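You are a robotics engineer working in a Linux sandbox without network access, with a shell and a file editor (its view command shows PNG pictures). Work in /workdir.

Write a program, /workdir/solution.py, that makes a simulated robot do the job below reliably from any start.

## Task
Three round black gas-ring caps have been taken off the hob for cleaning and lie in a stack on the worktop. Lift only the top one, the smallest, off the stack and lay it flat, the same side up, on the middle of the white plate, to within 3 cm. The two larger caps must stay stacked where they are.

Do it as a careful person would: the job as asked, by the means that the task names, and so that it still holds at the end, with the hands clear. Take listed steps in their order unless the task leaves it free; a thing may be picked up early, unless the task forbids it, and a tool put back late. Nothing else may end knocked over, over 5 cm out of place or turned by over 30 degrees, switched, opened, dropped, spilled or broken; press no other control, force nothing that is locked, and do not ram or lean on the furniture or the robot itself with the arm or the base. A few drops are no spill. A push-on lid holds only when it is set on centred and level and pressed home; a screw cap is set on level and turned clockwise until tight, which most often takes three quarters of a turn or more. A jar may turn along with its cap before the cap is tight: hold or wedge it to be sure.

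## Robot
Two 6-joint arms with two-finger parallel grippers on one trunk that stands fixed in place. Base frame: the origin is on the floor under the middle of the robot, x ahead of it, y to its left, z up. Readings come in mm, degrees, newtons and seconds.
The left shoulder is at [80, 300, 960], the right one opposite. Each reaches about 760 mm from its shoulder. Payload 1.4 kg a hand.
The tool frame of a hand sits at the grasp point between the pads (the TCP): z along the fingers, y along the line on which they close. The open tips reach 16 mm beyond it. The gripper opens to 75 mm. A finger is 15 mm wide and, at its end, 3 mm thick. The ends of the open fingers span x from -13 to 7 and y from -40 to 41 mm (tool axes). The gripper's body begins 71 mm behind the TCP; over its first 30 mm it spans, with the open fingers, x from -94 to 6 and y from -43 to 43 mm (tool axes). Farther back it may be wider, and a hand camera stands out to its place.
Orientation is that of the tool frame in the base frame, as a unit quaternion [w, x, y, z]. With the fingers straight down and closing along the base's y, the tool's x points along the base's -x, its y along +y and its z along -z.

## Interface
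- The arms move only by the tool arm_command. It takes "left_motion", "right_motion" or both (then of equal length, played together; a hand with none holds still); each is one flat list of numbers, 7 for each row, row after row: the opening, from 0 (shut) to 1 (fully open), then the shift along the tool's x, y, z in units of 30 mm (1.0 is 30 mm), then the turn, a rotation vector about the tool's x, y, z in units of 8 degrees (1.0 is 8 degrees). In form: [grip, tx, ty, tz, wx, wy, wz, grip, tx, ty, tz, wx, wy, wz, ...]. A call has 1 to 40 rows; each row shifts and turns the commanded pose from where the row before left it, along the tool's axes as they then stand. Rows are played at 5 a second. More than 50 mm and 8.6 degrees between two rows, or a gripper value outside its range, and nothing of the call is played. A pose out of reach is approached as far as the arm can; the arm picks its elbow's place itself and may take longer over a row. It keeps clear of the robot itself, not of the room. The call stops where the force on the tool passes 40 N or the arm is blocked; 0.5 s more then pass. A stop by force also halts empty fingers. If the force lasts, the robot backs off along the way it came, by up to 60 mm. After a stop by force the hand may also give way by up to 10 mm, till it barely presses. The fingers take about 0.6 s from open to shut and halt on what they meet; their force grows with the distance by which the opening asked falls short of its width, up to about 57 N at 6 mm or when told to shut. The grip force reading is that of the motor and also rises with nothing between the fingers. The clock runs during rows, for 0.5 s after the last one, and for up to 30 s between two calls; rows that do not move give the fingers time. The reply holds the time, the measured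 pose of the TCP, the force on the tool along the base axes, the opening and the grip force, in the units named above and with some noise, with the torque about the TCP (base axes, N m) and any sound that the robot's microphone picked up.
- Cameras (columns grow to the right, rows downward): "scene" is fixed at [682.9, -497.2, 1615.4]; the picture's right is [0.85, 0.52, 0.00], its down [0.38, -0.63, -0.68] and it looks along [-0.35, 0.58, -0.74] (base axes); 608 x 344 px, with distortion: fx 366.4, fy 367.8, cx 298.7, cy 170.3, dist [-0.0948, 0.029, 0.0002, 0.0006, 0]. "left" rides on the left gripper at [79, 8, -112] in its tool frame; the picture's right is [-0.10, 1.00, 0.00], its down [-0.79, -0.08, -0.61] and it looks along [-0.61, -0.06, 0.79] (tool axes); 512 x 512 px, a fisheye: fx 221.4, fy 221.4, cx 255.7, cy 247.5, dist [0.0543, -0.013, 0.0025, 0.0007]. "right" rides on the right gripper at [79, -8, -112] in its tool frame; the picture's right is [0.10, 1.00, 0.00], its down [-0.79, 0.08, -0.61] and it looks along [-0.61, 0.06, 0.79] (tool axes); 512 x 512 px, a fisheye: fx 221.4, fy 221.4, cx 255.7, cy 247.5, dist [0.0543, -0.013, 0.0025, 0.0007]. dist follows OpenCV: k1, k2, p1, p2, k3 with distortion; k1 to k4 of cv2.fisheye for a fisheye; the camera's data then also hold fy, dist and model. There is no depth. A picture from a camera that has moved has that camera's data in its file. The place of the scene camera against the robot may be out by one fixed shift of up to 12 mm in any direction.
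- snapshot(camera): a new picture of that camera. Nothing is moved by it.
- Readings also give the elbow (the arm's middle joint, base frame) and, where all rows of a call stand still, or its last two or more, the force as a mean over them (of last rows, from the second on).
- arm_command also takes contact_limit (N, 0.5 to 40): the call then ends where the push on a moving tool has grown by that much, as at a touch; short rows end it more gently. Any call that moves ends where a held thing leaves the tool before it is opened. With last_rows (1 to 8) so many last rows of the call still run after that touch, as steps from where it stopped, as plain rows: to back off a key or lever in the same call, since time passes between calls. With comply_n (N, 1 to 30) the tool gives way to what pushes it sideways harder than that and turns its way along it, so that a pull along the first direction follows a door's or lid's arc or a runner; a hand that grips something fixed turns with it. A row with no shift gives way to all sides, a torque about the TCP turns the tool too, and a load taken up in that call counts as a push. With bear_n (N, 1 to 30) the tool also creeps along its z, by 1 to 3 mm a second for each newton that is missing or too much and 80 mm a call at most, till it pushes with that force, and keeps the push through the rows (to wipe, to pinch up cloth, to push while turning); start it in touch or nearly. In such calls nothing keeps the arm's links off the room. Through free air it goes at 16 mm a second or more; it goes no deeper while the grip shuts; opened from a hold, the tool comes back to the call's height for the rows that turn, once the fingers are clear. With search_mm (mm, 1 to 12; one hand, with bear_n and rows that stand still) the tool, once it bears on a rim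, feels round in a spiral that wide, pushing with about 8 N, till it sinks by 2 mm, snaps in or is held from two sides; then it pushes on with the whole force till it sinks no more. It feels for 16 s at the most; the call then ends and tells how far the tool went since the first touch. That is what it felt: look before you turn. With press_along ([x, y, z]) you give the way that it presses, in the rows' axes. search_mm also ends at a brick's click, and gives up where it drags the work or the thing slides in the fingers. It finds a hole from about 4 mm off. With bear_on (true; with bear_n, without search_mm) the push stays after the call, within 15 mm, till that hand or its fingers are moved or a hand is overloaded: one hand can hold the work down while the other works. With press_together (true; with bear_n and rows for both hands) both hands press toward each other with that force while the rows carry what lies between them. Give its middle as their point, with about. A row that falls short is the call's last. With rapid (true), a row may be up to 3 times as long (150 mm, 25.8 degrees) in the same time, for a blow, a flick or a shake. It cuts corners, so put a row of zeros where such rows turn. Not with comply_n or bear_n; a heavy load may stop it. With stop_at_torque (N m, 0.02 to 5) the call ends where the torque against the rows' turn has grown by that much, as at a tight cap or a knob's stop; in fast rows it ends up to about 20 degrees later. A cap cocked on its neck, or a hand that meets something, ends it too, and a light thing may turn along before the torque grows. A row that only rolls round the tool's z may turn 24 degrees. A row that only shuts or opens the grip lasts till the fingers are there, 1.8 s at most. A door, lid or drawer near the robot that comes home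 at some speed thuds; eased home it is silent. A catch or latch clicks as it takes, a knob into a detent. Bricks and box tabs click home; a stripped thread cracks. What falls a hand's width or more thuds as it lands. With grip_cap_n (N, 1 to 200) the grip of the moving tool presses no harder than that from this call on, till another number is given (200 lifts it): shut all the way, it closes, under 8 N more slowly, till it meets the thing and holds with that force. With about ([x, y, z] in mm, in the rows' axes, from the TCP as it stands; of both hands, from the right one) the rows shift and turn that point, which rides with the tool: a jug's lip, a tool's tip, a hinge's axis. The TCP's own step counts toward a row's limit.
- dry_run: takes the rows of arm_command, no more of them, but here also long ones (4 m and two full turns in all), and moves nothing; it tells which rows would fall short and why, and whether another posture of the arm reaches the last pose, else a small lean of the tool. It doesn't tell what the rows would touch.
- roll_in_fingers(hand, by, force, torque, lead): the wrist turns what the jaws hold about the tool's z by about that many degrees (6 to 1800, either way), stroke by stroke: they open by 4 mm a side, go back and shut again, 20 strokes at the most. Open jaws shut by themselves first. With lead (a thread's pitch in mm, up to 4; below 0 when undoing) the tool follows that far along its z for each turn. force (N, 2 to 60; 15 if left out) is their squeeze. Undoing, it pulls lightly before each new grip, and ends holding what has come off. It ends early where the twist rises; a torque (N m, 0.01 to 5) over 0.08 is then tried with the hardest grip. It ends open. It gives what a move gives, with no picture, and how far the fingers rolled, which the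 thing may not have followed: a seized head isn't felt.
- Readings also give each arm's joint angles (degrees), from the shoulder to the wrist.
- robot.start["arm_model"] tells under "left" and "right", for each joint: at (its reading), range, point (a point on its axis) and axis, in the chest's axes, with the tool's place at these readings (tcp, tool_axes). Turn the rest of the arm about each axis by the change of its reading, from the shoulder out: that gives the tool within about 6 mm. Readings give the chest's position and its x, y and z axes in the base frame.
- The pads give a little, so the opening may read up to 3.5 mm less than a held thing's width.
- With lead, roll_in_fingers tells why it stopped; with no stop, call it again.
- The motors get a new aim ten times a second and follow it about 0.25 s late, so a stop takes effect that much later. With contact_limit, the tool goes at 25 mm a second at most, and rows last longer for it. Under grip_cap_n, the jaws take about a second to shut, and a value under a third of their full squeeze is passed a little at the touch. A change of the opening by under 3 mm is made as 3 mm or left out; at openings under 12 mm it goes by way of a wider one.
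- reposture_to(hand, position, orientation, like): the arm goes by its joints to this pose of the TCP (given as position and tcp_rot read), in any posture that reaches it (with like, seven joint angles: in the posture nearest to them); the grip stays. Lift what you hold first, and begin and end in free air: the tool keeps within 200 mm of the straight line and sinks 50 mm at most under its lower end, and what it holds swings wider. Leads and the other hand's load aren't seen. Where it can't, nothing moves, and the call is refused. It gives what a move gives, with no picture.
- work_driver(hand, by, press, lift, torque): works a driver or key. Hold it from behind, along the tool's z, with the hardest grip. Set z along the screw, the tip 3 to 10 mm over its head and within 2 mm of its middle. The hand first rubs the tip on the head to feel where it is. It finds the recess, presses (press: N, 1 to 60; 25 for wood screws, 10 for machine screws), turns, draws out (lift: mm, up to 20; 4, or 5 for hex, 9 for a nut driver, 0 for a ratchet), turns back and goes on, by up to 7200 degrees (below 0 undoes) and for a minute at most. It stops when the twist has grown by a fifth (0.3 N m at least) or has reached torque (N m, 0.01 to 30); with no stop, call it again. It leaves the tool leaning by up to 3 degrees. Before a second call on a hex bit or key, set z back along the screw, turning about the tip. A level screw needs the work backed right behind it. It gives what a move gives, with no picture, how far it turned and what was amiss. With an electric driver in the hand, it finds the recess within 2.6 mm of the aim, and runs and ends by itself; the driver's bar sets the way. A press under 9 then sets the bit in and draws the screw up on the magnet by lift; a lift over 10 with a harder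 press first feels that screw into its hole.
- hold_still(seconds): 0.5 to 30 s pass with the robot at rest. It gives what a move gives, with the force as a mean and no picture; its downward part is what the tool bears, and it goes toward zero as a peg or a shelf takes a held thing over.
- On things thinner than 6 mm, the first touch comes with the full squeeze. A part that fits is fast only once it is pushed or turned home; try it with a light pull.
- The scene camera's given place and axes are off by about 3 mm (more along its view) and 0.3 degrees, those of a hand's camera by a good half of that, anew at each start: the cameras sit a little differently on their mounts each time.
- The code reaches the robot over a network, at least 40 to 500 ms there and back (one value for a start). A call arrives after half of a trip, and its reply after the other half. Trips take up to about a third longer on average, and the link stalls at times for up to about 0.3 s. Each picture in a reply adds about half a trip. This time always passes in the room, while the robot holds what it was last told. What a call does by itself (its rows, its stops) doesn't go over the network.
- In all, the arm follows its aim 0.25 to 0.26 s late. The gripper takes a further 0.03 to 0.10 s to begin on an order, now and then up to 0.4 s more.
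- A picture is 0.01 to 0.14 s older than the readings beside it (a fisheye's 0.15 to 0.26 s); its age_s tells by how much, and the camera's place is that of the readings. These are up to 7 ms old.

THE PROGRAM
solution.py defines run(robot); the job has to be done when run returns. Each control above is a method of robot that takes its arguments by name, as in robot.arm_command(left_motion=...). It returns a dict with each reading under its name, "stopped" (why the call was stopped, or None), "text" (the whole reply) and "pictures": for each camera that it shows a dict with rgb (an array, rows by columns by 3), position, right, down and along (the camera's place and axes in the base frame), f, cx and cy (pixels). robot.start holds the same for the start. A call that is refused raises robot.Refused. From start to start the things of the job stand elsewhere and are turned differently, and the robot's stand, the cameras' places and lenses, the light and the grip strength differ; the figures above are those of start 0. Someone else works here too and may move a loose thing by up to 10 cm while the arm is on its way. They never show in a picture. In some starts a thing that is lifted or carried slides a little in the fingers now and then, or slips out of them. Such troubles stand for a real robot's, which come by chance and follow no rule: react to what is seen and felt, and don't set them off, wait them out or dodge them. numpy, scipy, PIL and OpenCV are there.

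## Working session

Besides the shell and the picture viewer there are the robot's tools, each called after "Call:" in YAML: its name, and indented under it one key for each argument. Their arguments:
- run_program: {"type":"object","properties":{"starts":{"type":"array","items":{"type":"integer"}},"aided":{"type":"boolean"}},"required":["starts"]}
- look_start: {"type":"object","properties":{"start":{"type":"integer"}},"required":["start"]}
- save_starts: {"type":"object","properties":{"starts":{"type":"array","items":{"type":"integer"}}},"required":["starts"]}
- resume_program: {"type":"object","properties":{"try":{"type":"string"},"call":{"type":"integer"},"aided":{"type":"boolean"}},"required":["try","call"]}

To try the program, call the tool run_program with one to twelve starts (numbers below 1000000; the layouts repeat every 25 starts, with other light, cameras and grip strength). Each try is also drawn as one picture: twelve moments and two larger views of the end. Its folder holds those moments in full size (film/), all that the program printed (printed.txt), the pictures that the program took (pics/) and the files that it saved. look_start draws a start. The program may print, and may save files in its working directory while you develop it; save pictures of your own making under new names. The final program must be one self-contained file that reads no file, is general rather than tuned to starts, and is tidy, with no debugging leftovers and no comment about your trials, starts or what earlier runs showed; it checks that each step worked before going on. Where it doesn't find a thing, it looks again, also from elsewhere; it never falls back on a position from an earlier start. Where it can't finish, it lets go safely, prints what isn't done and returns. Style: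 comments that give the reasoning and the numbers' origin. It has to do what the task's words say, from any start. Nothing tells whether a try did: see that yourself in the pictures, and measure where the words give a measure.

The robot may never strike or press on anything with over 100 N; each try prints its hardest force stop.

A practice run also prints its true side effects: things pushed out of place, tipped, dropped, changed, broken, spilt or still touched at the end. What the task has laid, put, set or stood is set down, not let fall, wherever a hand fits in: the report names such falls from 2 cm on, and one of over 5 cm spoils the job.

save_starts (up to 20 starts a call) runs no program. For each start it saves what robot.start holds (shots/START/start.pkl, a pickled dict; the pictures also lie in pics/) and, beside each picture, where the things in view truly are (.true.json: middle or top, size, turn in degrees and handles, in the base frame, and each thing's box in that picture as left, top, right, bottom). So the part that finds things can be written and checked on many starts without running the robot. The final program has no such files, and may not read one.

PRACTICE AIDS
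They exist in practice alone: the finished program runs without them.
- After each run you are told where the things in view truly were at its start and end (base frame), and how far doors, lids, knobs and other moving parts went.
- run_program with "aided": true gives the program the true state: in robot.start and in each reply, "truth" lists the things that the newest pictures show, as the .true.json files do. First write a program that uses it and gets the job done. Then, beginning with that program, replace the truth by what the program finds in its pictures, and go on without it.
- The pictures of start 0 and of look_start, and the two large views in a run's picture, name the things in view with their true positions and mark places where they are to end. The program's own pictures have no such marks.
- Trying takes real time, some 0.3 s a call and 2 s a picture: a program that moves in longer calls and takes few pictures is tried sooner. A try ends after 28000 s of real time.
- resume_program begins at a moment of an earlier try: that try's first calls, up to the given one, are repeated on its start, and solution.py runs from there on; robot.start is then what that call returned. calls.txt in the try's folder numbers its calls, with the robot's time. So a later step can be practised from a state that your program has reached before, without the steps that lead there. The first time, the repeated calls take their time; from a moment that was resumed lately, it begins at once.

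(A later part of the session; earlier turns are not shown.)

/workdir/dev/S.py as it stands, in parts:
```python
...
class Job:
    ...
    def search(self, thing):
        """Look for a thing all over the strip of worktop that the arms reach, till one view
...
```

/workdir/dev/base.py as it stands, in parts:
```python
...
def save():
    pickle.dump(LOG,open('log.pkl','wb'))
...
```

Call:
run_program:
  starts: [100,131,162,193,224,255,286,317,348,379,410,447]

```text
start 100: the program ran to its end; ended at 82 s after 42 calls; force stops 0; side effects: none; picture: runs/017_start100/film.png
truly, at the start (base frame, mm): small burner cap middle [470.0, 254.0, 914.0], turned -90.0 degrees; side plate middle [472.0, -56.0, 910.0], turned -32.0 degrees; oven mode dial middle [337.0, 205.0, 806.0], turned to 0.0 degrees (shut 0.0, open 270.0); large burner cap middle [470.0, 254.0, 903.0], turned -90.0 degrees; medium burner cap middle [470.0, 254.0, 908.0], turned -90.0 degrees; oven temperature dial middle [337.0, -135.0, 806.0], turned to 0.0 degrees (shut 0.0, open 260.0); top kitchen unit drawer middle [597.0, -542.0, 778.0], slid to 0.0 (shut 0.0, open 475.0); whisk middle [645.0, 540.0, 927.0], turned 86.0 degrees; front left knob middle [677.0, 155.0, 916.0], turned to 0.0 degrees (shut 0.0, open 160.0); front right knob middle [677.0, -85.0, 916.0], turned to 0.0 degrees (shut 0.0, open 160.0); back left knob middle [677.0, 75.0, 916.0], turned to 0.0 degrees (shut 0.0, open 160.0)
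truly, at the end (base frame, mm): small burner cap middle [468.0, -54.0, 909.0], turned -123.0 degrees; side plate middle [472.0, -56.0, 910.0], turned -32.0 degrees; oven temperature dial middle [337.0, -135.0, 806.0], turned to 0.0 degrees (shut 0.0, open 260.0); medium burner cap middle [471.0, 257.0, 908.0], turned -89.0 degrees; large burner cap middle [470.0, 254.0, 903.0], turned -90.0 degrees; oven mode dial middle [337.0, 205.0, 806.0], turned to 0.0 degrees (shut 0.0, open 270.0); front left knob middle [677.0, 155.0, 916.0], turned to 0.0 degrees (shut 0.0, open 160.0); whisk middle [645.0, 540.0, 927.0], turned 86.0 degrees; top kitchen unit drawer middle [597.0, -542.0, 778.0], slid to 0.0 (shut 0.0, open 475.0); back left knob middle [677.0, 75.0, 916.0], turned to 0.0 degrees (shut 0.0, open 160.0); measuring jug middle [775.0, 435.0, 972.0], turned 60.0 degrees; front right knob middle [677.0, -85.0, 916.0], turned to 0.0 degrees (shut 0.0, open 160.0)
truly, parts that move: oven mode dial turns from 0 (shut) to 270 (open) degrees: 0 at the start, 0 to 0 on the way, 0 at the end; oven temperature dial turns from 0 (shut) to 260 (open) degrees: 0 at the start, 0 to 0 on the way, 0 at the end; top kitchen unit drawer slides from 0 (shut) to 475 (open) mm: 0 at the start, 0 to 0 on the way, 0 at the end; front left knob turns from 0 (shut) to 160 (open) degrees: 0 at the start, 0 to 0 on the way, 0 at the end; front right knob turns from 0 (shut) to 160 (open) degrees: 0 at the start, 0 to 0 on the way, 0 at the end; back left knob turns from 0 (shut) to 160 (open) degrees: 0 at the start, 0 to 0 on the way, 0 at the end; back right knob turns from 0 (shut) to 160 (open) degrees: 0 at the start, 0 to 0 on the way, 0 at the end; oven door turns from 0 (shut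) to 88 (open) degrees: -0 at the start, -0 to -0 on the way, -0 at the end
Looking again: stopped in row 6 (left hand): the held thing left the tool; the commanded pose is now the measured one
The small cap lies flat on the plate, 5 mm from its middle.

start 131: the program ran to its end; ended at 45 s after 26 calls; force stops 0; side effects: none; picture: runs/017_start131/film.png
truly, at the start (base frame, mm): small burner cap middle [520.0, 272.0, 914.0], turned -90.0 degrees; side plate middle [573.0, -87.0, 910.0], turned -73.0 degrees; oven mode dial middle [387.0, 205.0, 806.0], turned to 0.0 degrees (shut 0.0, open 270.0); oven temperature dial middle [387.0, -135.0, 806.0], turned to 0.0 degrees (shut 0.0, open 260.0); large burner cap middle [520.0, 272.0, 903.0], turned -90.0 degrees; medium burner cap middle [520.0, 272.0, 908.0], turned -90.0 degrees; top kitchen unit drawer middle [647.0, -542.0, 778.0], slid to 0.0 (shut 0.0, open 475.0); whisk middle [695.0, 540.0, 927.0], turned 86.0 degrees; front left knob middle [727.0, 155.0, 916.0], turned to 0.0 degrees (shut 0.0, open 160.0)
truly, at the end (base frame, mm): small burner cap middle [570.0, -84.0, 909.0], turned -125.0 degrees; side plate middle [573.0, -87.0, 910.0], turned -73.0 degrees; oven temperature dial middle [387.0, -135.0, 806.0], turned to 0.0 degrees (shut 0.0, open 260.0); medium burner cap middle [520.0, 272.0, 908.0], turned -90.0 degrees; large burner cap middle [520.0, 272.0, 903.0], turned -90.0 degrees; oven mode dial middle [387.0, 205.0, 806.0], turned to 0.0 degrees (shut 0.0, open 270.0); front left knob middle [727.0, 155.0, 916.0], turned to 0.0 degrees (shut 0.0, open 160.0); whisk middle [695.0, 540.0, 927.0], turned 86.0 degrees; top kitchen unit drawer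 middle [647.0, -542.0, 778.0], slid to 0.0 (shut 0.0, open 475.0); back left knob middle [727.0, 75.0, 916.0], turned to 0.0 degrees (shut 0.0, open 160.0)
truly, parts that move: oven mode dial turns from 0 (shut) to 270 (open) degrees: 0 at the start, 0 to 0 on the way, 0 at the end; oven temperature dial turns from 0 (shut) to 260 (open) degrees: 0 at the start, 0 to 0 on the way, 0 at the end; top kitchen unit drawer slides from 0 (shut) to 475 (open) mm: 0 at the start, 0 to 0 on the way, 0 at the end; front left knob turns from 0 (shut) to 160 (open) degrees: 0 at the start, 0 to 0 on the way, 0 at the end; back left knob turns from 0 (shut) to 160 (open) degrees: 0 at the start, 0 to 0 on the way, 0 at the end; back right knob turns from 0 (shut) to 160 (open) degrees: 0 at the start, 0 to 0 on the way, 0 at the end; front right knob turns from 0 (shut) to 160 (open) degrees: 0 at the start, 0 to 0 on the way, 0 at the end; oven door turns from 0 (shut) to 88 (open) degrees: -0 at the start, -0 to -0 on the way, -0 at the end
The small cap lies flat on the plate, 6 mm from its middle.

start 162: the program ran to its end; ended at 51 s after 27 calls; force stops 0; side effects: none; picture: runs/017_start162/film.png
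truly, at the start (base frame, mm): small burner cap middle [520.0, 88.0, 914.0], turned -90.0 degrees; side plate middle [508.0, -77.0, 910.0], turned 84.0 degrees; oven mode dial middle [387.0, 255.0, 806.0], turned to 0.0 degrees (shut 0.0, open 270.0); oven temperature dial middle [387.0, -85.0, 806.0], turned to 0.0 degrees (shut 0.0, open 260.0); large burner cap middle [520.0, 88.0, 903.0], turned -90.0 degrees; medium burner cap middle [520.0, 88.0, 908.0], turned -90.0 degrees; top kitchen unit drawer middle [647.0, -492.0, 778.0], slid to 0.0 (shut 0.0, open 475.0); front left knob middle [727.0, 205.0, 916.0], turned to 0.0 degrees (shut 0.0, open 160.0); oven door middle [416.0, 85.0, 520.0], turned to -0.0 degrees (shut 0.0, open 88.0)
truly, at the end (base frame, mm): small burner cap middle [504.0, -76.0, 909.0], turned -105.0 degrees; side plate middle [508.0, -77.0, 910.0], turned 84.0 degrees; oven temperature dial middle [387.0, -85.0, 806.0], turned to 0.0 degrees (shut 0.0, open 260.0); oven mode dial middle [387.0, 255.0, 806.0], turned to 0.0 degrees (shut 0.0, open 270.0); medium burner cap middle [520.0, 87.0, 908.0], turned -90.0 degrees; large burner cap middle [520.0, 88.0, 903.0], turned -90.0 degrees; front left knob middle [727.0, 205.0, 916.0], turned to 0.0 degrees (shut 0.0, open 160.0); top kitchen unit drawer middle [647.0, -492.0, 778.0], slid to 0.0 (shut 0.0, open 475.0); back left knob middle [727.0, 125.0, 916.0], turned to 0.0 degrees (shut 0.0, open 160.0); whisk middle [695.0, 590.0, 927.0], turned 86.0 degrees
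truly, parts that move: oven mode dial turns from 0 (shut) to 270 (open) degrees: 0 at the start, 0 to 0 on the way, 0 at the end; oven temperature dial turns from 0 (shut) to 260 (open) degrees: 0 at the start, 0 to 0 on the way, 0 at the end; top kitchen unit drawer slides from 0 (shut) to 475 (open) mm: 0 at the start, 0 to 0 on the way, 0 at the end; front left knob turns from 0 (shut) to 160 (open) degrees: 0 at the start, 0 to 0 on the way, 0 at the end; oven door turns from 0 (shut) to 88 (open) degrees: -0 at the start, -0 to -0 on the way, -0 at the end; back left knob turns from 0 (shut) to 160 (open) degrees: 0 at the start, 0 to 0 on the way, 0 at the end; back right knob turns from 0 (shut) to 160 (open) degrees: 0 at the start, 0 to 0 on the way, 0 at the end; front right knob turns from 0 (shut) to 160 (open) degrees: 0 at the start, 0 to 0 on the way, 0 at the end
The small cap lies flat on the plate, 6 mm from its middle.

start 193: the program ran to its end; ended at 105 s after 60 calls; force stops 0; side effects: none; picture: runs/017_start193/film.png
truly, at the start (base frame, mm): small burner cap middle [559.0, 100.0, 914.0], turned -90.0 degrees; side plate middle [514.0, -212.0, 910.0], turned 114.0 degrees; oven mode dial middle [387.0, 205.0, 806.0], turned to 0.0 degrees (shut 0.0, open 270.0); oven temperature dial middle [387.0, -135.0, 806.0], turned to 0.0 degrees (shut 0.0, open 260.0); large burner cap middle [559.0, 100.0, 903.0], turned -90.0 degrees; medium burner cap middle [559.0, 100.0, 908.0], turned -90.0 degrees; top kitchen unit drawer middle [647.0, -542.0, 778.0], slid to 0.0 (shut 0.0, open 475.0); whisk middle [695.0, 540.0, 927.0], turned 86.0 degrees; front left knob middle [727.0, 155.0, 916.0], turned to 0.0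 degrees (shut 0.0, open 160.0)
truly, at the end (base frame, mm): small burner cap middle [511.0, -215.0, 909.0], turned -138.0 degrees; side plate middle [514.0, -212.0, 910.0], turned 114.0 degrees; oven mode dial middle [387.0, 205.0, 806.0], turned to 0.0 degrees (shut 0.0, open 270.0); medium burner cap middle [559.0, 100.0, 908.0], turned -90.0 degrees; oven temperature dial middle [387.0, -135.0, 806.0], turned to 0.0 degrees (shut 0.0, open 260.0); large burner cap middle [559.0, 100.0, 903.0], turned -90.0 degrees; front left knob middle [727.0, 155.0, 916.0], turned to 0.0 degrees (shut 0.0, open 160.0); whisk middle [695.0, 540.0, 927.0], turned 86.0 degrees; front right knob middle [727.0, -85.0, 916.0], turned to 0.0 degrees (shut 0.0, open 160.0); back left knob middle [727.0, 75.0, 916.0], turned to 0.0 degrees (shut 0.0, open 160.0)
truly, parts that move: oven mode dial turns from 0 (shut) to 270 (open) degrees: 0 at the start, 0 to 0 on the way, 0 at the end; oven temperature dial turns from 0 (shut) to 260 (open) degrees: 0 at the start, 0 to 0 on the way, 0 at the end; top kitchen unit drawer slides from 0 (shut) to 475 (open) mm: 0 at the start, 0 to 0 on the way, 0 at the end; front left knob turns from 0 (shut) to 160 (open) degrees: 0 at the start, 0 to 0 on the way, 0 at the end; back left knob turns from 0 (shut) to 160 (open) degrees: 0 at the start, 0 to 0 on the way, 0 at the end; back right knob turns from 0 (shut) to 160 (open) degrees: 0 at the start, 0 to 0 on the way, 0 at the end; front right knob turns from 0 (shut) to 160 (open) degrees: 0 at the start, 0 to 0 on the way, 0 at the end; oven door turns from 0 (shut) to 88 (open) degrees: -0 at the start, -0 to -0 on the way, -0 at the end
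Looking again: the cap is not where it was
The small cap lies flat on the plate, 5 mm from its middle.

start 224: the program ran to its end; ended at 42 s after 27 calls; force stops 0; side effects: none; picture: runs/017_start224/film.png
truly, at the start (base frame, mm): small burner cap middle [520.0, 204.0, 914.0], turned -90.0 degrees; side plate middle [561.0, -3.0, 910.0], turned 175.0 degrees; oven temperature dial middle [387.0, -185.0, 806.0], turned to 0.0 degrees (shut 0.0, open 260.0); oven mode dial middle [387.0, 155.0, 806.0], turned to 0.0 degrees (shut 0.0, open 270.0); large burner cap middle [520.0, 204.0, 903.0], turned -90.0 degrees; medium burner cap middle [520.0, 204.0, 908.0], turned -90.0 degrees; whisk middle [695.0, 490.0, 927.0], turned 86.0 degrees
truly, at the end (base frame, mm): small burner cap middle [558.0, -2.0, 909.0], turned -109.0 degrees; side plate middle [561.0, -3.0, 910.0], turned 175.0 degrees; oven temperature dial middle [387.0, -185.0, 806.0], turned to 0.0 degrees (shut 0.0, open 260.0); medium burner cap middle [520.0, 204.0, 908.0], turned -90.0 degrees; large burner cap middle [520.0, 204.0, 903.0], turned -90.0 degrees; oven mode dial middle [387.0, 155.0, 806.0], turned to 0.0 degrees (shut 0.0, open 270.0); whisk middle [695.0, 490.0, 927.0], turned 86.0 degrees; front left knob middle [727.0, 105.0, 916.0], turned to 0.0 degrees (shut 0.0, open 160.0)
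truly, parts that move: oven temperature dial turns from 0 (shut) to 260 (open) degrees: 0 at the start, 0 to 0 on the way, 0 at the end; oven mode dial turns from 0 (shut) to 270 (open) degrees: 0 at the start, 0 to 0 on the way, 0 at the end; front left knob turns from 0 (shut) to 160 (open) degrees: 0 at the start, 0 to 0 on the way, 0 at the end; back left knob turns from 0 (shut) to 160 (open) degrees: 0 at the start, 0 to 0 on the way, 0 at the end; back right knob turns from 0 (shut) to 160 (open) degrees: 0 at the start, 0 to 0 on the way, 0 at the end; front right knob turns from 0 (shut) to 160 (open) degrees: 0 at the start, 0 to 0 on the way, 0 at the end; oven door turns from 0 (shut) to 88 (open) degrees: -0 at the start, -0 to -0 on the way, -0 at the end
The small cap lies flat on the plate, 5 mm from its middle.

start 255: the program ran to its end; ended at 86 s after 55 calls; force stops 0; side effects: none; picture: runs/017_start255/film.png
truly, at the start (base frame, mm): small burner cap middle [520.0, 158.0, 914.0], turned -90.0 degrees; side plate middle [574.0, -203.0, 910.0], turned 134.0 degrees; oven temperature dial middle [387.0, -235.0, 806.0], turned to 0.0 degrees (shut 0.0, open 260.0); oven mode dial middle [387.0, 105.0, 806.0], turned to 0.0 degrees (shut 0.0, open 270.0); large burner cap middle [520.0, 158.0, 903.0], turned -90.0 degrees; medium burner cap middle [520.0, 158.0, 908.0], turned -90.0 degrees; whisk middle [695.0, 440.0, 927.0], turned 86.0 degrees; front right knob middle [727.0, -185.0, 916.0], turned to 0.0 degrees (shut 0.0, open 160.0); oven door middle [416.0, -65.0, 520.0], turned to -0.0 degrees (shut 0.0, open 88.0)
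truly, at the end (base frame, mm): small burner cap middle [571.0, -202.0, 909.0], turned -125.0 degrees; side plate middle [574.0, -203.0, 910.0], turned 134.0 degrees; medium burner cap middle [521.0, 160.0, 908.0], turned -90.0 degrees; large burner cap middle [520.0, 158.0, 903.0], turned -90.0 degrees; oven temperature dial middle [387.0, -235.0, 806.0], turned to 0.0 degrees (shut 0.0, open 260.0); oven mode dial middle [387.0, 105.0, 806.0], turned to 0.0 degrees (shut 0.0, open 270.0); whisk middle [695.0, 440.0, 927.0], turned 86.0 degrees; front right knob middle [727.0, -185.0, 916.0], turned to 0.0 degrees (shut 0.0, open 160.0); back right knob middle [727.0, -105.0, 916.0], turned to 0.0 degrees (shut 0.0, open 160.0)
truly, parts that move: oven temperature dial turns from 0 (shut) to 260 (open) degrees: 0 at the start, 0 to 0 on the way, 0 at the end; oven mode dial turns from 0 (shut) to 270 (open) degrees: 0 at the start, 0 to 0 on the way, 0 at the end; front right knob turns from 0 (shut) to 160 (open) degrees: 0 at the start, 0 to 0 on the way, 0 at the end; oven door turns from 0 (shut) to 88 (open) degrees: -0 at the start, -0 to -0 on the way, -0 at the end; front left knob turns from 0 (shut) to 160 (open) degrees: 0 at the start, 0 to 0 on the way, 0 at the end; back left knob turns from 0 (shut) to 160 (open) degrees: 0 at the start, 0 to 0 on the way, 0 at the end; back right knob turns from 0 (shut) to 160 (open) degrees: 0 at the start, 0 to 0 on the way, 0 at the end
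The small cap lies flat on the plate, 5 mm from its middle.

start 286: the program ran to its end; ended at 44 s after 26 calls; force stops 0; side effects: none; picture: runs/017_start286/film.png
truly, at the start (base frame, mm): small burner cap middle [570.0, 283.0, 914.0], turned -90.0 degrees; side plate middle [545.0, -50.0, 910.0], turned 110.0 degrees; oven mode dial middle [437.0, 205.0, 806.0], turned to 0.0 degrees (shut 0.0, open 270.0); large burner cap middle [570.0, 283.0, 903.0], turned -90.0 degrees; medium burner cap middle [570.0, 283.0, 908.0], turned -90.0 degrees; oven temperature dial middle [437.0, -135.0, 806.0], turned to 0.0 degrees (shut 0.0, open 260.0); top kitchen unit drawer middle [697.0, -542.0, 778.0], slid to 0.0 (shut 0.0, open 475.0); whisk middle [745.0, 540.0, 927.0], turned 86.0 degrees; front left knob middle [777.0, 155.0, 916.0], turned to 0.0 degrees (shut 0.0, open 160.0); front right knob middle [777.0, -85.0, 916.0], turned to 0.0 degrees (shut 0.0, open 160.0); back left knob middle [777.0, 75.0, 916.0], turned to 0.0 degrees (shut 0.0, open 160.0)
truly, at the end (base frame, mm): small burner cap middle [540.0, -48.0, 909.0], turned -126.0 degrees; side plate middle [545.0, -50.0, 910.0], turned 110.0 degrees; oven temperature dial middle [437.0, -135.0, 806.0], turned to 0.0 degrees (shut 0.0, open 260.0); medium burner cap middle [570.0, 283.0, 908.0], turned -90.0 degrees; large burner cap middle [570.0, 283.0, 903.0], turned -90.0 degrees; oven mode dial middle [437.0, 205.0, 806.0], turned to 0.0 degrees (shut 0.0, open 270.0); top kitchen unit drawer middle [697.0, -542.0, 778.0], slid to 0.0 (shut 0.0, open 475.0); front right knob middle [777.0, -85.0, 916.0], turned to 0.0 degrees (shut 0.0, open 160.0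)
truly, parts that move: oven mode dial turns from 0 (shut) to 270 (open) degrees: 0 at the start, 0 to 0 on the way, 0 at the end; oven temperature dial turns from 0 (shut) to 260 (open) degrees: 0 at the start, 0 to 0 on the way, 0 at the end; top kitchen unit drawer slides from 0 (shut) to 475 (open) mm: 0 at the start, 0 to 0 on the way, 0 at the end; front left knob turns from 0 (shut) to 160 (open) degrees: 0 at the start, 0 to 0 on the way, 0 at the end; front right knob turns from 0 (shut) to 160 (open) degrees: 0 at the start, 0 to 0 on the way, 0 at the end; back left knob turns from 0 (shut) to 160 (open) degrees: 0 at the start, 0 to 0 on the way, 0 at the end; back right knob turns from 0 (shut) to 160 (open) degrees: 0 at the start, 0 to 0 on the way, 0 at the end; oven door turns from 0 (shut) to 88 (open) degrees: -0 at the start, -0 to -0 on the way, -0 at the end
The small cap lies flat on the plate, 6 mm from its middle.

start 317: the program ran to its end; ended at 122 s after 71 calls; force stops 0; side effects: none; picture: runs/017_start317/film.png
truly, at the start (base frame, mm): small burner cap middle [470.0, 203.0, 914.0], turned -90.0 degrees; side plate middle [458.0, -50.0, 910.0], turned 60.0 degrees; oven temperature dial middle [337.0, -185.0, 806.0], turned to 0.0 degrees (shut 0.0, open 260.0); oven mode dial middle [337.0, 155.0, 806.0], turned to 0.0 degrees (shut 0.0, open 270.0); large burner cap middle [470.0, 203.0, 903.0], turned -90.0 degrees; medium burner cap middle [470.0, 203.0, 908.0], turned -90.0 degrees; whisk middle [645.0, 490.0, 927.0], turned 86.0 degrees; front right knob middle [677.0, -135.0, 916.0], turned to 0.0 degrees (shut 0.0, open 160.0); front left knob middle [677.0, 105.0, 916.0], turned to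 0.0 degrees (shut 0.0, open 160.0); top kitchen unit drawer middle [597.0, -592.0, 778.0], slid to 0.0 (shut 0.0, open 475.0); back right knob middle [677.0, -55.0, 916.0], turned to 0.0 degrees (shut 0.0, open 160.0)
truly, at the end (base frame, mm): small burner cap middle [456.0, -50.0, 909.0], turned -109.0 degrees; side plate middle [458.0, -50.0, 910.0], turned 60.0 degrees; oven temperature dial middle [337.0, -185.0, 806.0], turned to 0.0 degrees (shut 0.0, open 260.0); medium burner cap middle [470.0, 203.0, 908.0], turned -90.0 degrees; large burner cap middle [470.0, 203.0, 903.0], turned -90.0 degrees; oven mode dial middle [337.0, 155.0, 806.0], turned to 0.0 degrees (shut 0.0, open 270.0); whisk middle [645.0, 490.0, 927.0], turned 86.0 degrees; front left knob middle [677.0, 105.0, 916.0], turned to 0.0 degrees (shut 0.0, open 160.0); front right knob middle [677.0, -135.0, 916.0], turned to 0.0 degrees (shut 0.0, open 160.0); measuring jug middle [775.0, 385.0, 972.0], turned 60.0 degrees; top kitchen unit drawer middle [597.0, -592.0, 778.0], slid to 0.0 (shut 0.0, open 475.0); back left knob middle [677.0, 25.0, 916.0], turned to 0.0 degrees (shut 0.0, open 160.0); back right knob middle [677.0, -55.0, 916.0], turned to 0.0 degrees (shut 0.0, open 160.0)
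truly, parts that move: oven temperature dial turns from 0 (shut) to 260 (open) degrees: 0 at the start, 0 to 0 on the way, 0 at the end; oven mode dial turns from 0 (shut) to 270 (open) degrees: 0 at the start, 0 to 0 on the way, 0 at the end; front right knob turns from 0 (shut) to 160 (open) degrees: 0 at the start, 0 to 0 on the way, 0 at the end; front left knob turns from 0 (shut) to 160 (open) degrees: 0 at the start, 0 to 0 on the way, 0 at the end; top kitchen unit drawer slides from 0 (shut) to 475 (open) mm: 0 at the start, 0 to 0 on the way, 0 at the end; back right knob turns from 0 (shut) to 160 (open) degrees: 0 at the start, 0 to 0 on the way, 0 at the end; back left knob turns from 0 (shut) to 160 (open) degrees: 0 at the start, 0 to 0 on the way, 0 at the end; oven door turns from 0 (shut) to 88 (open) degrees: -0 at the start, -0 to -0 on the way, -0 at the end
Looking again: stopped in row 18 (left hand): the held thing left the tool; the commanded pose is now the measured one
Looking again: stopped in row 5 (left hand): the held thing left the tool; the commanded pose is now the measured one
Looking again: stopped in row 10 (left hand): the held thing left the tool; the commanded pose is now the measured one
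The small cap lies flat on the plate, 3 mm from its middle.

start 348: the program ran to its end; ended at 53 s after 27 calls; force stops 0; side effects: none; picture: runs/017_start348/film.png
truly, at the start (base frame, mm): small burner cap middle [570.0, 173.0, 914.0], turned -90.0 degrees; side plate middle [637.0, -23.0, 910.0], turned 44.0 degrees; oven mode dial middle [437.0, 205.0, 806.0], turned to 0.0 degrees (shut 0.0, open 270.0); oven temperature dial middle [437.0, -135.0, 806.0], turned to 0.0 degrees (shut 0.0, open 260.0); large burner cap middle [570.0, 173.0, 903.0], turned -90.0 degrees; medium burner cap middle [570.0, 173.0, 908.0], turned -90.0 degrees; top kitchen unit drawer middle [697.0, -542.0, 778.0], slid to 0.0 (shut 0.0, open 475.0); whisk middle [745.0, 540.0, 927.0], turned 86.0 degrees; front left knob middle [777.0, 155.0, 916.0], turned to 0.0 degrees (shut 0.0, open 160.0); front right knob middle [777.0, -85.0, 916.0], turned to 0.0 degrees (shut 0.0, open 160.0); back left knob middle [777.0, 75.0, 916.0], turned to 0.0 degrees (shut 0.0, open 160.0)
truly, at the end (base frame, mm): small burner cap middle [628.0, -23.0, 909.0], turned -106.0 degrees; side plate middle [637.0, -23.0, 910.0], turned 44.0 degrees; oven temperature dial middle [437.0, -135.0, 806.0], turned to 0.0 degrees (shut 0.0, open 260.0); medium burner cap middle [570.0, 172.0, 908.0], turned -90.0 degrees; large burner cap middle [570.0, 173.0, 903.0], turned -90.0 degrees; oven mode dial middle [437.0, 205.0, 806.0], turned to 0.0 degrees (shut 0.0, open 270.0); top kitchen unit drawer middle [697.0, -542.0, 778.0], slid to 0.0 (shut 0.0, open 475.0); front right knob middle [777.0, -85.0, 916.0], turned to 0.0 degrees (shut 0.0, open 160.0);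 whisk middle [745.0, 540.0, 927.0], turned 86.0 degrees
truly, parts that move: oven mode dial turns from 0 (shut) to 270 (open) degrees: 0 at the start, 0 to 0 on the way, 0 at the end; oven temperature dial turns from 0 (shut) to 260 (open) degrees: 0 at the start, 0 to 0 on the way, 0 at the end; top kitchen unit drawer slides from 0 (shut) to 475 (open) mm: 0 at the start, 0 to 0 on the way, 0 at the end; front left knob turns from 0 (shut) to 160 (open) degrees: 0 at the start, 0 to 0 on the way, 0 at the end; front right knob turns from 0 (shut) to 160 (open) degrees: 0 at the start, 0 to 0 on the way, 0 at the end; back left knob turns from 0 (shut) to 160 (open) degrees: 0 at the start, 0 to 0 on the way, 0 at the end; back right knob turns from 0 (shut) to 160 (open) degrees: 0 at the start, 0 to 0 on the way, 0 at the end; oven door turns from 0 (shut) to 88 (open) degrees: -0 at the start, -0 to -0 on the way, -0 at the end
The small cap lies flat on the plate, 11 mm from its middle.

start 379: the program ran to its end; ended at 43 s after 27 calls; force stops 0; side effects: none; picture: runs/017_start379/film.png
truly, at the start (base frame, mm): small burner cap middle [470.0, -57.0, 914.0], turned -90.0 degrees; side plate middle [469.0, -387.0, 910.0], turned -73.0 degrees; oven mode dial middle [337.0, 205.0, 806.0], turned to 0.0 degrees (shut 0.0, open 270.0); oven temperature dial middle [337.0, -135.0, 806.0], turned to 0.0 degrees (shut 0.0, open 260.0); large burner cap middle [470.0, -57.0, 903.0], turned -90.0 degrees; medium burner cap middle [470.0, -57.0, 908.0], turned -90.0 degrees; top kitchen unit drawer middle [597.0, -542.0, 778.0], slid to 0.0 (shut 0.0, open 475.0); front left knob middle [677.0, 155.0, 916.0], turned to 0.0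 degrees (shut 0.0, open 160.0); whisk middle [645.0, 540.0, 927.0], turned 86.0 degrees; front right knob middle [677.0, -85.0, 916.0], turned to 0.0 degrees (shut 0.0, open 160.0); back left knob middle [677.0, 75.0, 916.0], turned to 0.0 degrees (shut 0.0, open 160.0)
truly, at the end (base frame, mm): small burner cap middle [466.0, -387.0, 909.0], turned -133.0 degrees; side plate middle [469.0, -387.0, 910.0], turned -73.0 degrees; oven mode dial middle [337.0, 205.0, 806.0], turned to 0.0 degrees (shut 0.0, open 270.0); medium burner cap middle [470.0, -57.0, 908.0], turned -90.0 degrees; large burner cap middle [470.0, -57.0, 903.0], turned -90.0 degrees; oven temperature dial middle [337.0, -135.0, 806.0], turned to 0.0 degrees (shut 0.0, open 260.0); front left knob middle [677.0, 155.0, 916.0], turned to 0.0 degrees (shut 0.0, open 160.0); whisk middle [645.0, 540.0, 927.0], turned 86.0 degrees; front right knob middle [677.0, -85.0, 916.0], turned to 0.0 degrees (shut 0.0, open 160.0); back left knob middle [677.0, 75.0, 916.0], turned to 0.0 degrees (shut 0.0, open 160.0); top kitchen unit drawer middle [597.0, -542.0, 778.0], slid to 0.0 (shut 0.0, open 475.0); back right knob middle [677.0, -5.0, 916.0], turned to 0.0 degrees (shut 0.0, open 160.0)
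truly, parts that move: oven mode dial turns from 0 (shut) to 270 (open) degrees: 0 at the start, 0 to 0 on the way, 0 at the end; oven temperature dial turns from 0 (shut) to 260 (open) degrees: 0 at the start, 0 to 0 on the way, 0 at the end; top kitchen unit drawer slides from 0 (shut) to 475 (open) mm: 0 at the start, 0 to 0 on the way, 0 at the end; front left knob turns from 0 (shut) to 160 (open) degrees: 0 at the start, 0 to 0 on the way, 0 at the end; front right knob turns from 0 (shut) to 160 (open) degrees: 0 at the start, 0 to 0 on the way, 0 at the end; back left knob turns from 0 (shut) to 160 (open) degrees: 0 at the start, 0 to 0 on the way, 0 at the end; back right knob turns from 0 (shut) to 160 (open) degrees: 0 at the start, 0 to 0 on the way, 0 at the end; oven door turns from 0 (shut) to 88 (open) degrees: -0 at the start, -0 to -0 on the way, -0 at the end
The small cap lies flat on the plate, 4 mm from its middle.

start 410: the program ran to its end; ended at 46 s after 26 calls; force stops 0; side effects: none; picture: runs/017_start410/film.png
truly, at the start (base frame, mm): small burner cap middle [520.0, 68.0, 914.0], turned -90.0 degrees; side plate middle [511.0, -134.0, 910.0], turned 30.0 degrees; oven temperature dial middle [387.0, -235.0, 806.0], turned to 0.0 degrees (shut 0.0, open 260.0); oven mode dial middle [387.0, 105.0, 806.0], turned to 0.0 degrees (shut 0.0, open 270.0); large burner cap middle [520.0, 68.0, 903.0], turned -90.0 degrees; medium burner cap middle [520.0, 68.0, 908.0], turned -90.0 degrees; whisk middle [695.0, 440.0, 927.0], turned 86.0 degrees; front right knob middle [727.0, -185.0, 916.0], turned to 0.0 degrees (shut 0.0, open 160.0); oven door middle [416.0, -65.0, 520.0], turned to -0.0 degrees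 (shut 0.0, open 88.0)
truly, at the end (base frame, mm): small burner cap middle [509.0, -131.0, 909.0], turned -107.0 degrees; side plate middle [511.0, -134.0, 910.0], turned 30.0 degrees; oven temperature dial middle [387.0, -235.0, 806.0], turned to 0.0 degrees (shut 0.0, open 260.0); medium burner cap middle [520.0, 68.0, 908.0], turned -90.0 degrees; large burner cap middle [520.0, 68.0, 903.0], turned -90.0 degrees; oven mode dial middle [387.0, 105.0, 806.0], turned to 0.0 degrees (shut 0.0, open 270.0); whisk middle [695.0, 440.0, 927.0], turned 86.0 degrees; front right knob middle [727.0, -185.0, 916.0], turned to 0.0 degrees (shut 0.0, open 160.0); oven door middle [416.0, -65.0, 520.0], turned to -0.0 degrees (shut 0.0, open 88.0)
truly, parts that move: oven temperature dial turns from 0 (shut) to 260 (open) degrees: 0 at the start, 0 to 0 on the way, 0 at the end; oven mode dial turns from 0 (shut) to 270 (open) degrees: 0 at the start, 0 to 0 on the way, 0 at the end; front right knob turns from 0 (shut) to 160 (open) degrees: 0 at the start, 0 to 0 on the way, 0 at the end; oven door turns from 0 (shut) to 88 (open) degrees: -0 at the start, -0 to -0 on the way, -0 at the end; front left knob turns from 0 (shut) to 160 (open) degrees: 0 at the start, 0 to 0 on the way, 0 at the end; back left knob turns from 0 (shut) to 160 (open) degrees: 0 at the start, 0 to 0 on the way, 0 at the end; back right knob turns from 0 (shut) to 160 (open) degrees: 0 at the start, 0 to 0 on the way, 0 at the end
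The small cap lies flat on the plate, 5 mm from its middle.

start 447: the program ran to its end; ended at 51 s after 27 calls; force stops 0; side effects: none; picture: runs/017_start447/film.png
truly, at the start (base frame, mm): small burner cap middle [470.0, 249.0, 914.0], turned -90.0 degrees; side plate middle [485.0, -78.0, 910.0], turned 51.0 degrees; oven mode dial middle [337.0, 255.0, 806.0], turned to 0.0 degrees (shut 0.0, open 270.0); large burner cap middle [470.0, 249.0, 903.0], turned -90.0 degrees; medium burner cap middle [470.0, 249.0, 908.0], turned -90.0 degrees; oven temperature dial middle [337.0, -85.0, 806.0], turned to 0.0 degrees (shut 0.0, open 260.0); top kitchen unit drawer middle [597.0, -492.0, 778.0], slid to 0.0 (shut 0.0, open 475.0); front left knob middle [677.0, 205.0, 916.0], turned to 0.0 degrees (shut 0.0, open 160.0); back left knob middle [677.0, 125.0, 916.0], turned to 0.0 degrees (shut 0.0, open 160.0); second kitchen unit drawer middle [597.0, -492.0, 635.0], slid to 0.0 (shut 0.0, open 475.0); whisk middle [645.0, 590.0, 927.0], turned 86.0 degrees; oven door middle [366.0, 85.0, 520.0], turned to -0.0 degrees (shut 0.0, open 88.0)
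truly, at the end (base frame, mm): small burner cap middle [483.0, -78.0, 909.0], turned -122.0 degrees; side plate middle [485.0, -78.0, 910.0], turned 51.0 degrees; medium burner cap middle [470.0, 250.0, 908.0], turned -90.0 degrees; large burner cap middle [470.0, 249.0, 903.0], turned -90.0 degrees; oven temperature dial middle [337.0, -85.0, 806.0], turned to 0.0 degrees (shut 0.0, open 260.0); oven mode dial middle [337.0, 255.0, 806.0], turned to 0.0 degrees (shut 0.0, open 270.0); front left knob middle [677.0, 205.0, 916.0], turned to 0.0 degrees (shut 0.0, open 160.0); top kitchen unit drawer middle [597.0, -492.0, 778.0], slid to 0.0 (shut 0.0, open 475.0); back left knob middle [677.0, 125.0, 916.0], turned to 0.0 degrees (shut 0.0, open 160.0); whisk middle [645.0, 590.0, 927.0], turned 86.0 degrees; back right knob middle [677.0, 45.0, 916.0], turned to 0.0 degrees (shut 0.0, open 160.0); second kitchen unit drawer middle [597.0, -492.0, 635.0], slid to 0.0 (shut 0.0, open 475.0); measuring jug middle [775.0, 485.0, 972.0], turned 60.0 degrees
truly, parts that move: oven mode dial turns from 0 (shut) to 270 (open) degrees: 0 at the start, 0 to 0 on the way, 0 at the end; oven temperature dial turns from 0 (shut) to 260 (open) degrees: 0 at the start, 0 to 0 on the way, 0 at the end; top kitchen unit drawer slides from 0 (shut) to 475 (open) mm: 0 at the start, 0 to 0 on the way, 0 at the end; front left knob turns from 0 (shut) to 160 (open) degrees: 0 at the start, 0 to 0 on the way, 0 at the end; back left knob turns from 0 (shut) to 160 (open) degrees: 0 at the start, 0 to 0 on the way, 0 at the end; second kitchen unit drawer slides from 0 (shut) to 475 (open) mm: 0 at the start, 0 to 0 on the way, 0 at the end; oven door turns from 0 (shut) to 88 (open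) degrees: -0 at the start, -0 to -0 on the way, -0 at the end; back right knob turns from 0 (shut) to 160 (open) degrees: 0 at the start, 0 to 0 on the way, 0 at the end
The small cap lies flat on the plate, 3 mm from its middle.
```

```bash
cd /workdir && ls runs/017_start193 runs/017_start193/pics | head -60 | tr '\n' ' '; cat > dev/ends.py <<'E'
import sys,glob,re
from PIL import Image,ImageDraw
rs=sorted(glob.glob(f'/workdir/runs/{sys.argv[1]}_*'))
W=Image.new('RGB',(4*320,((len(rs)+3)//4)*260))
for k,r in enumerate(rs):
    p=sorted(f for f in glob.glob(r+'/pics/*') if re.search(r'(left|right)\.(png|jpg)$',f))[-1]
    im=Image.open(p).convert('RGB').crop((176,60,336,190)).resize((320,260),Image.LANCZOS)
    ImageDraw.Draw(im).text((4,4),r.split('_')[-1],fill=(255,0,0))
    W.paste(im,(k%4*320,k//4*260))
W.save('/workdir/dev/v.png')
E
python dev/ends.py 017
```

```text
runs/017_start193: calls.txt film film.png pics printed.txt solution.py  runs/017_start193/pics: 000_left.json 000_left.png 000_right.json 000_right.png 000_scene.json 000_scene.png 001_scene.json 001_scene.png 002_scene.json 002_scene.png 006_left.json 006_left.png 007_scene.json 007_scene.png 011_left.json 011_left.png 013_left.json 013_left.png 016_left.json 016_left.png 022_left.json 022_left.png 030_left.json 030_left.png 031_scene.json 031_scene.png 036_right.json 036_right.png 038_scene.json 038_scene.png 042_right.json 042_right.png 044_right.json 044_right.png 045_scene.json 045_scene.png 047_right.json 047_right.png 048_scene.json 048_scene.png 051_right.json 051_right.png 054_right.json 054_right.png 056_right.json 056_right.png 064_right.json 064_right.png 071_right.json 071_right.png 072_scene.json 
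```

View /workdir/dev/v.png

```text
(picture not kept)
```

View /workdir/runs/017_start193/film.png

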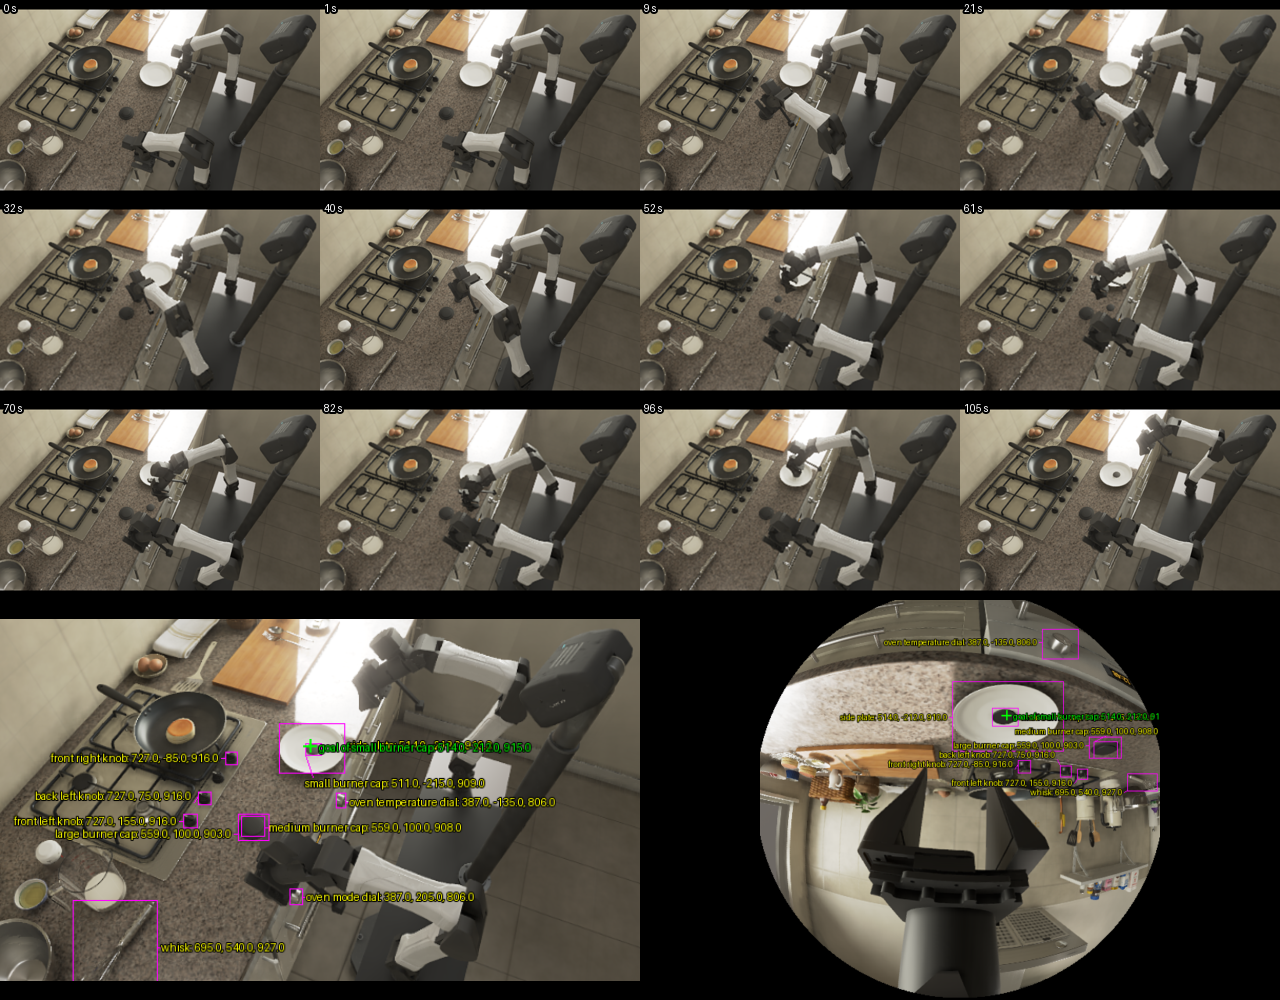

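```bash
cd /workdir && cmp solution.py final_v1.py && ls runs/017_start255/pics | grep png | tail -6
```

```text
043_right.png
045_right.png
053_right.png
061_right.png
062_scene.png
064_right.png
```

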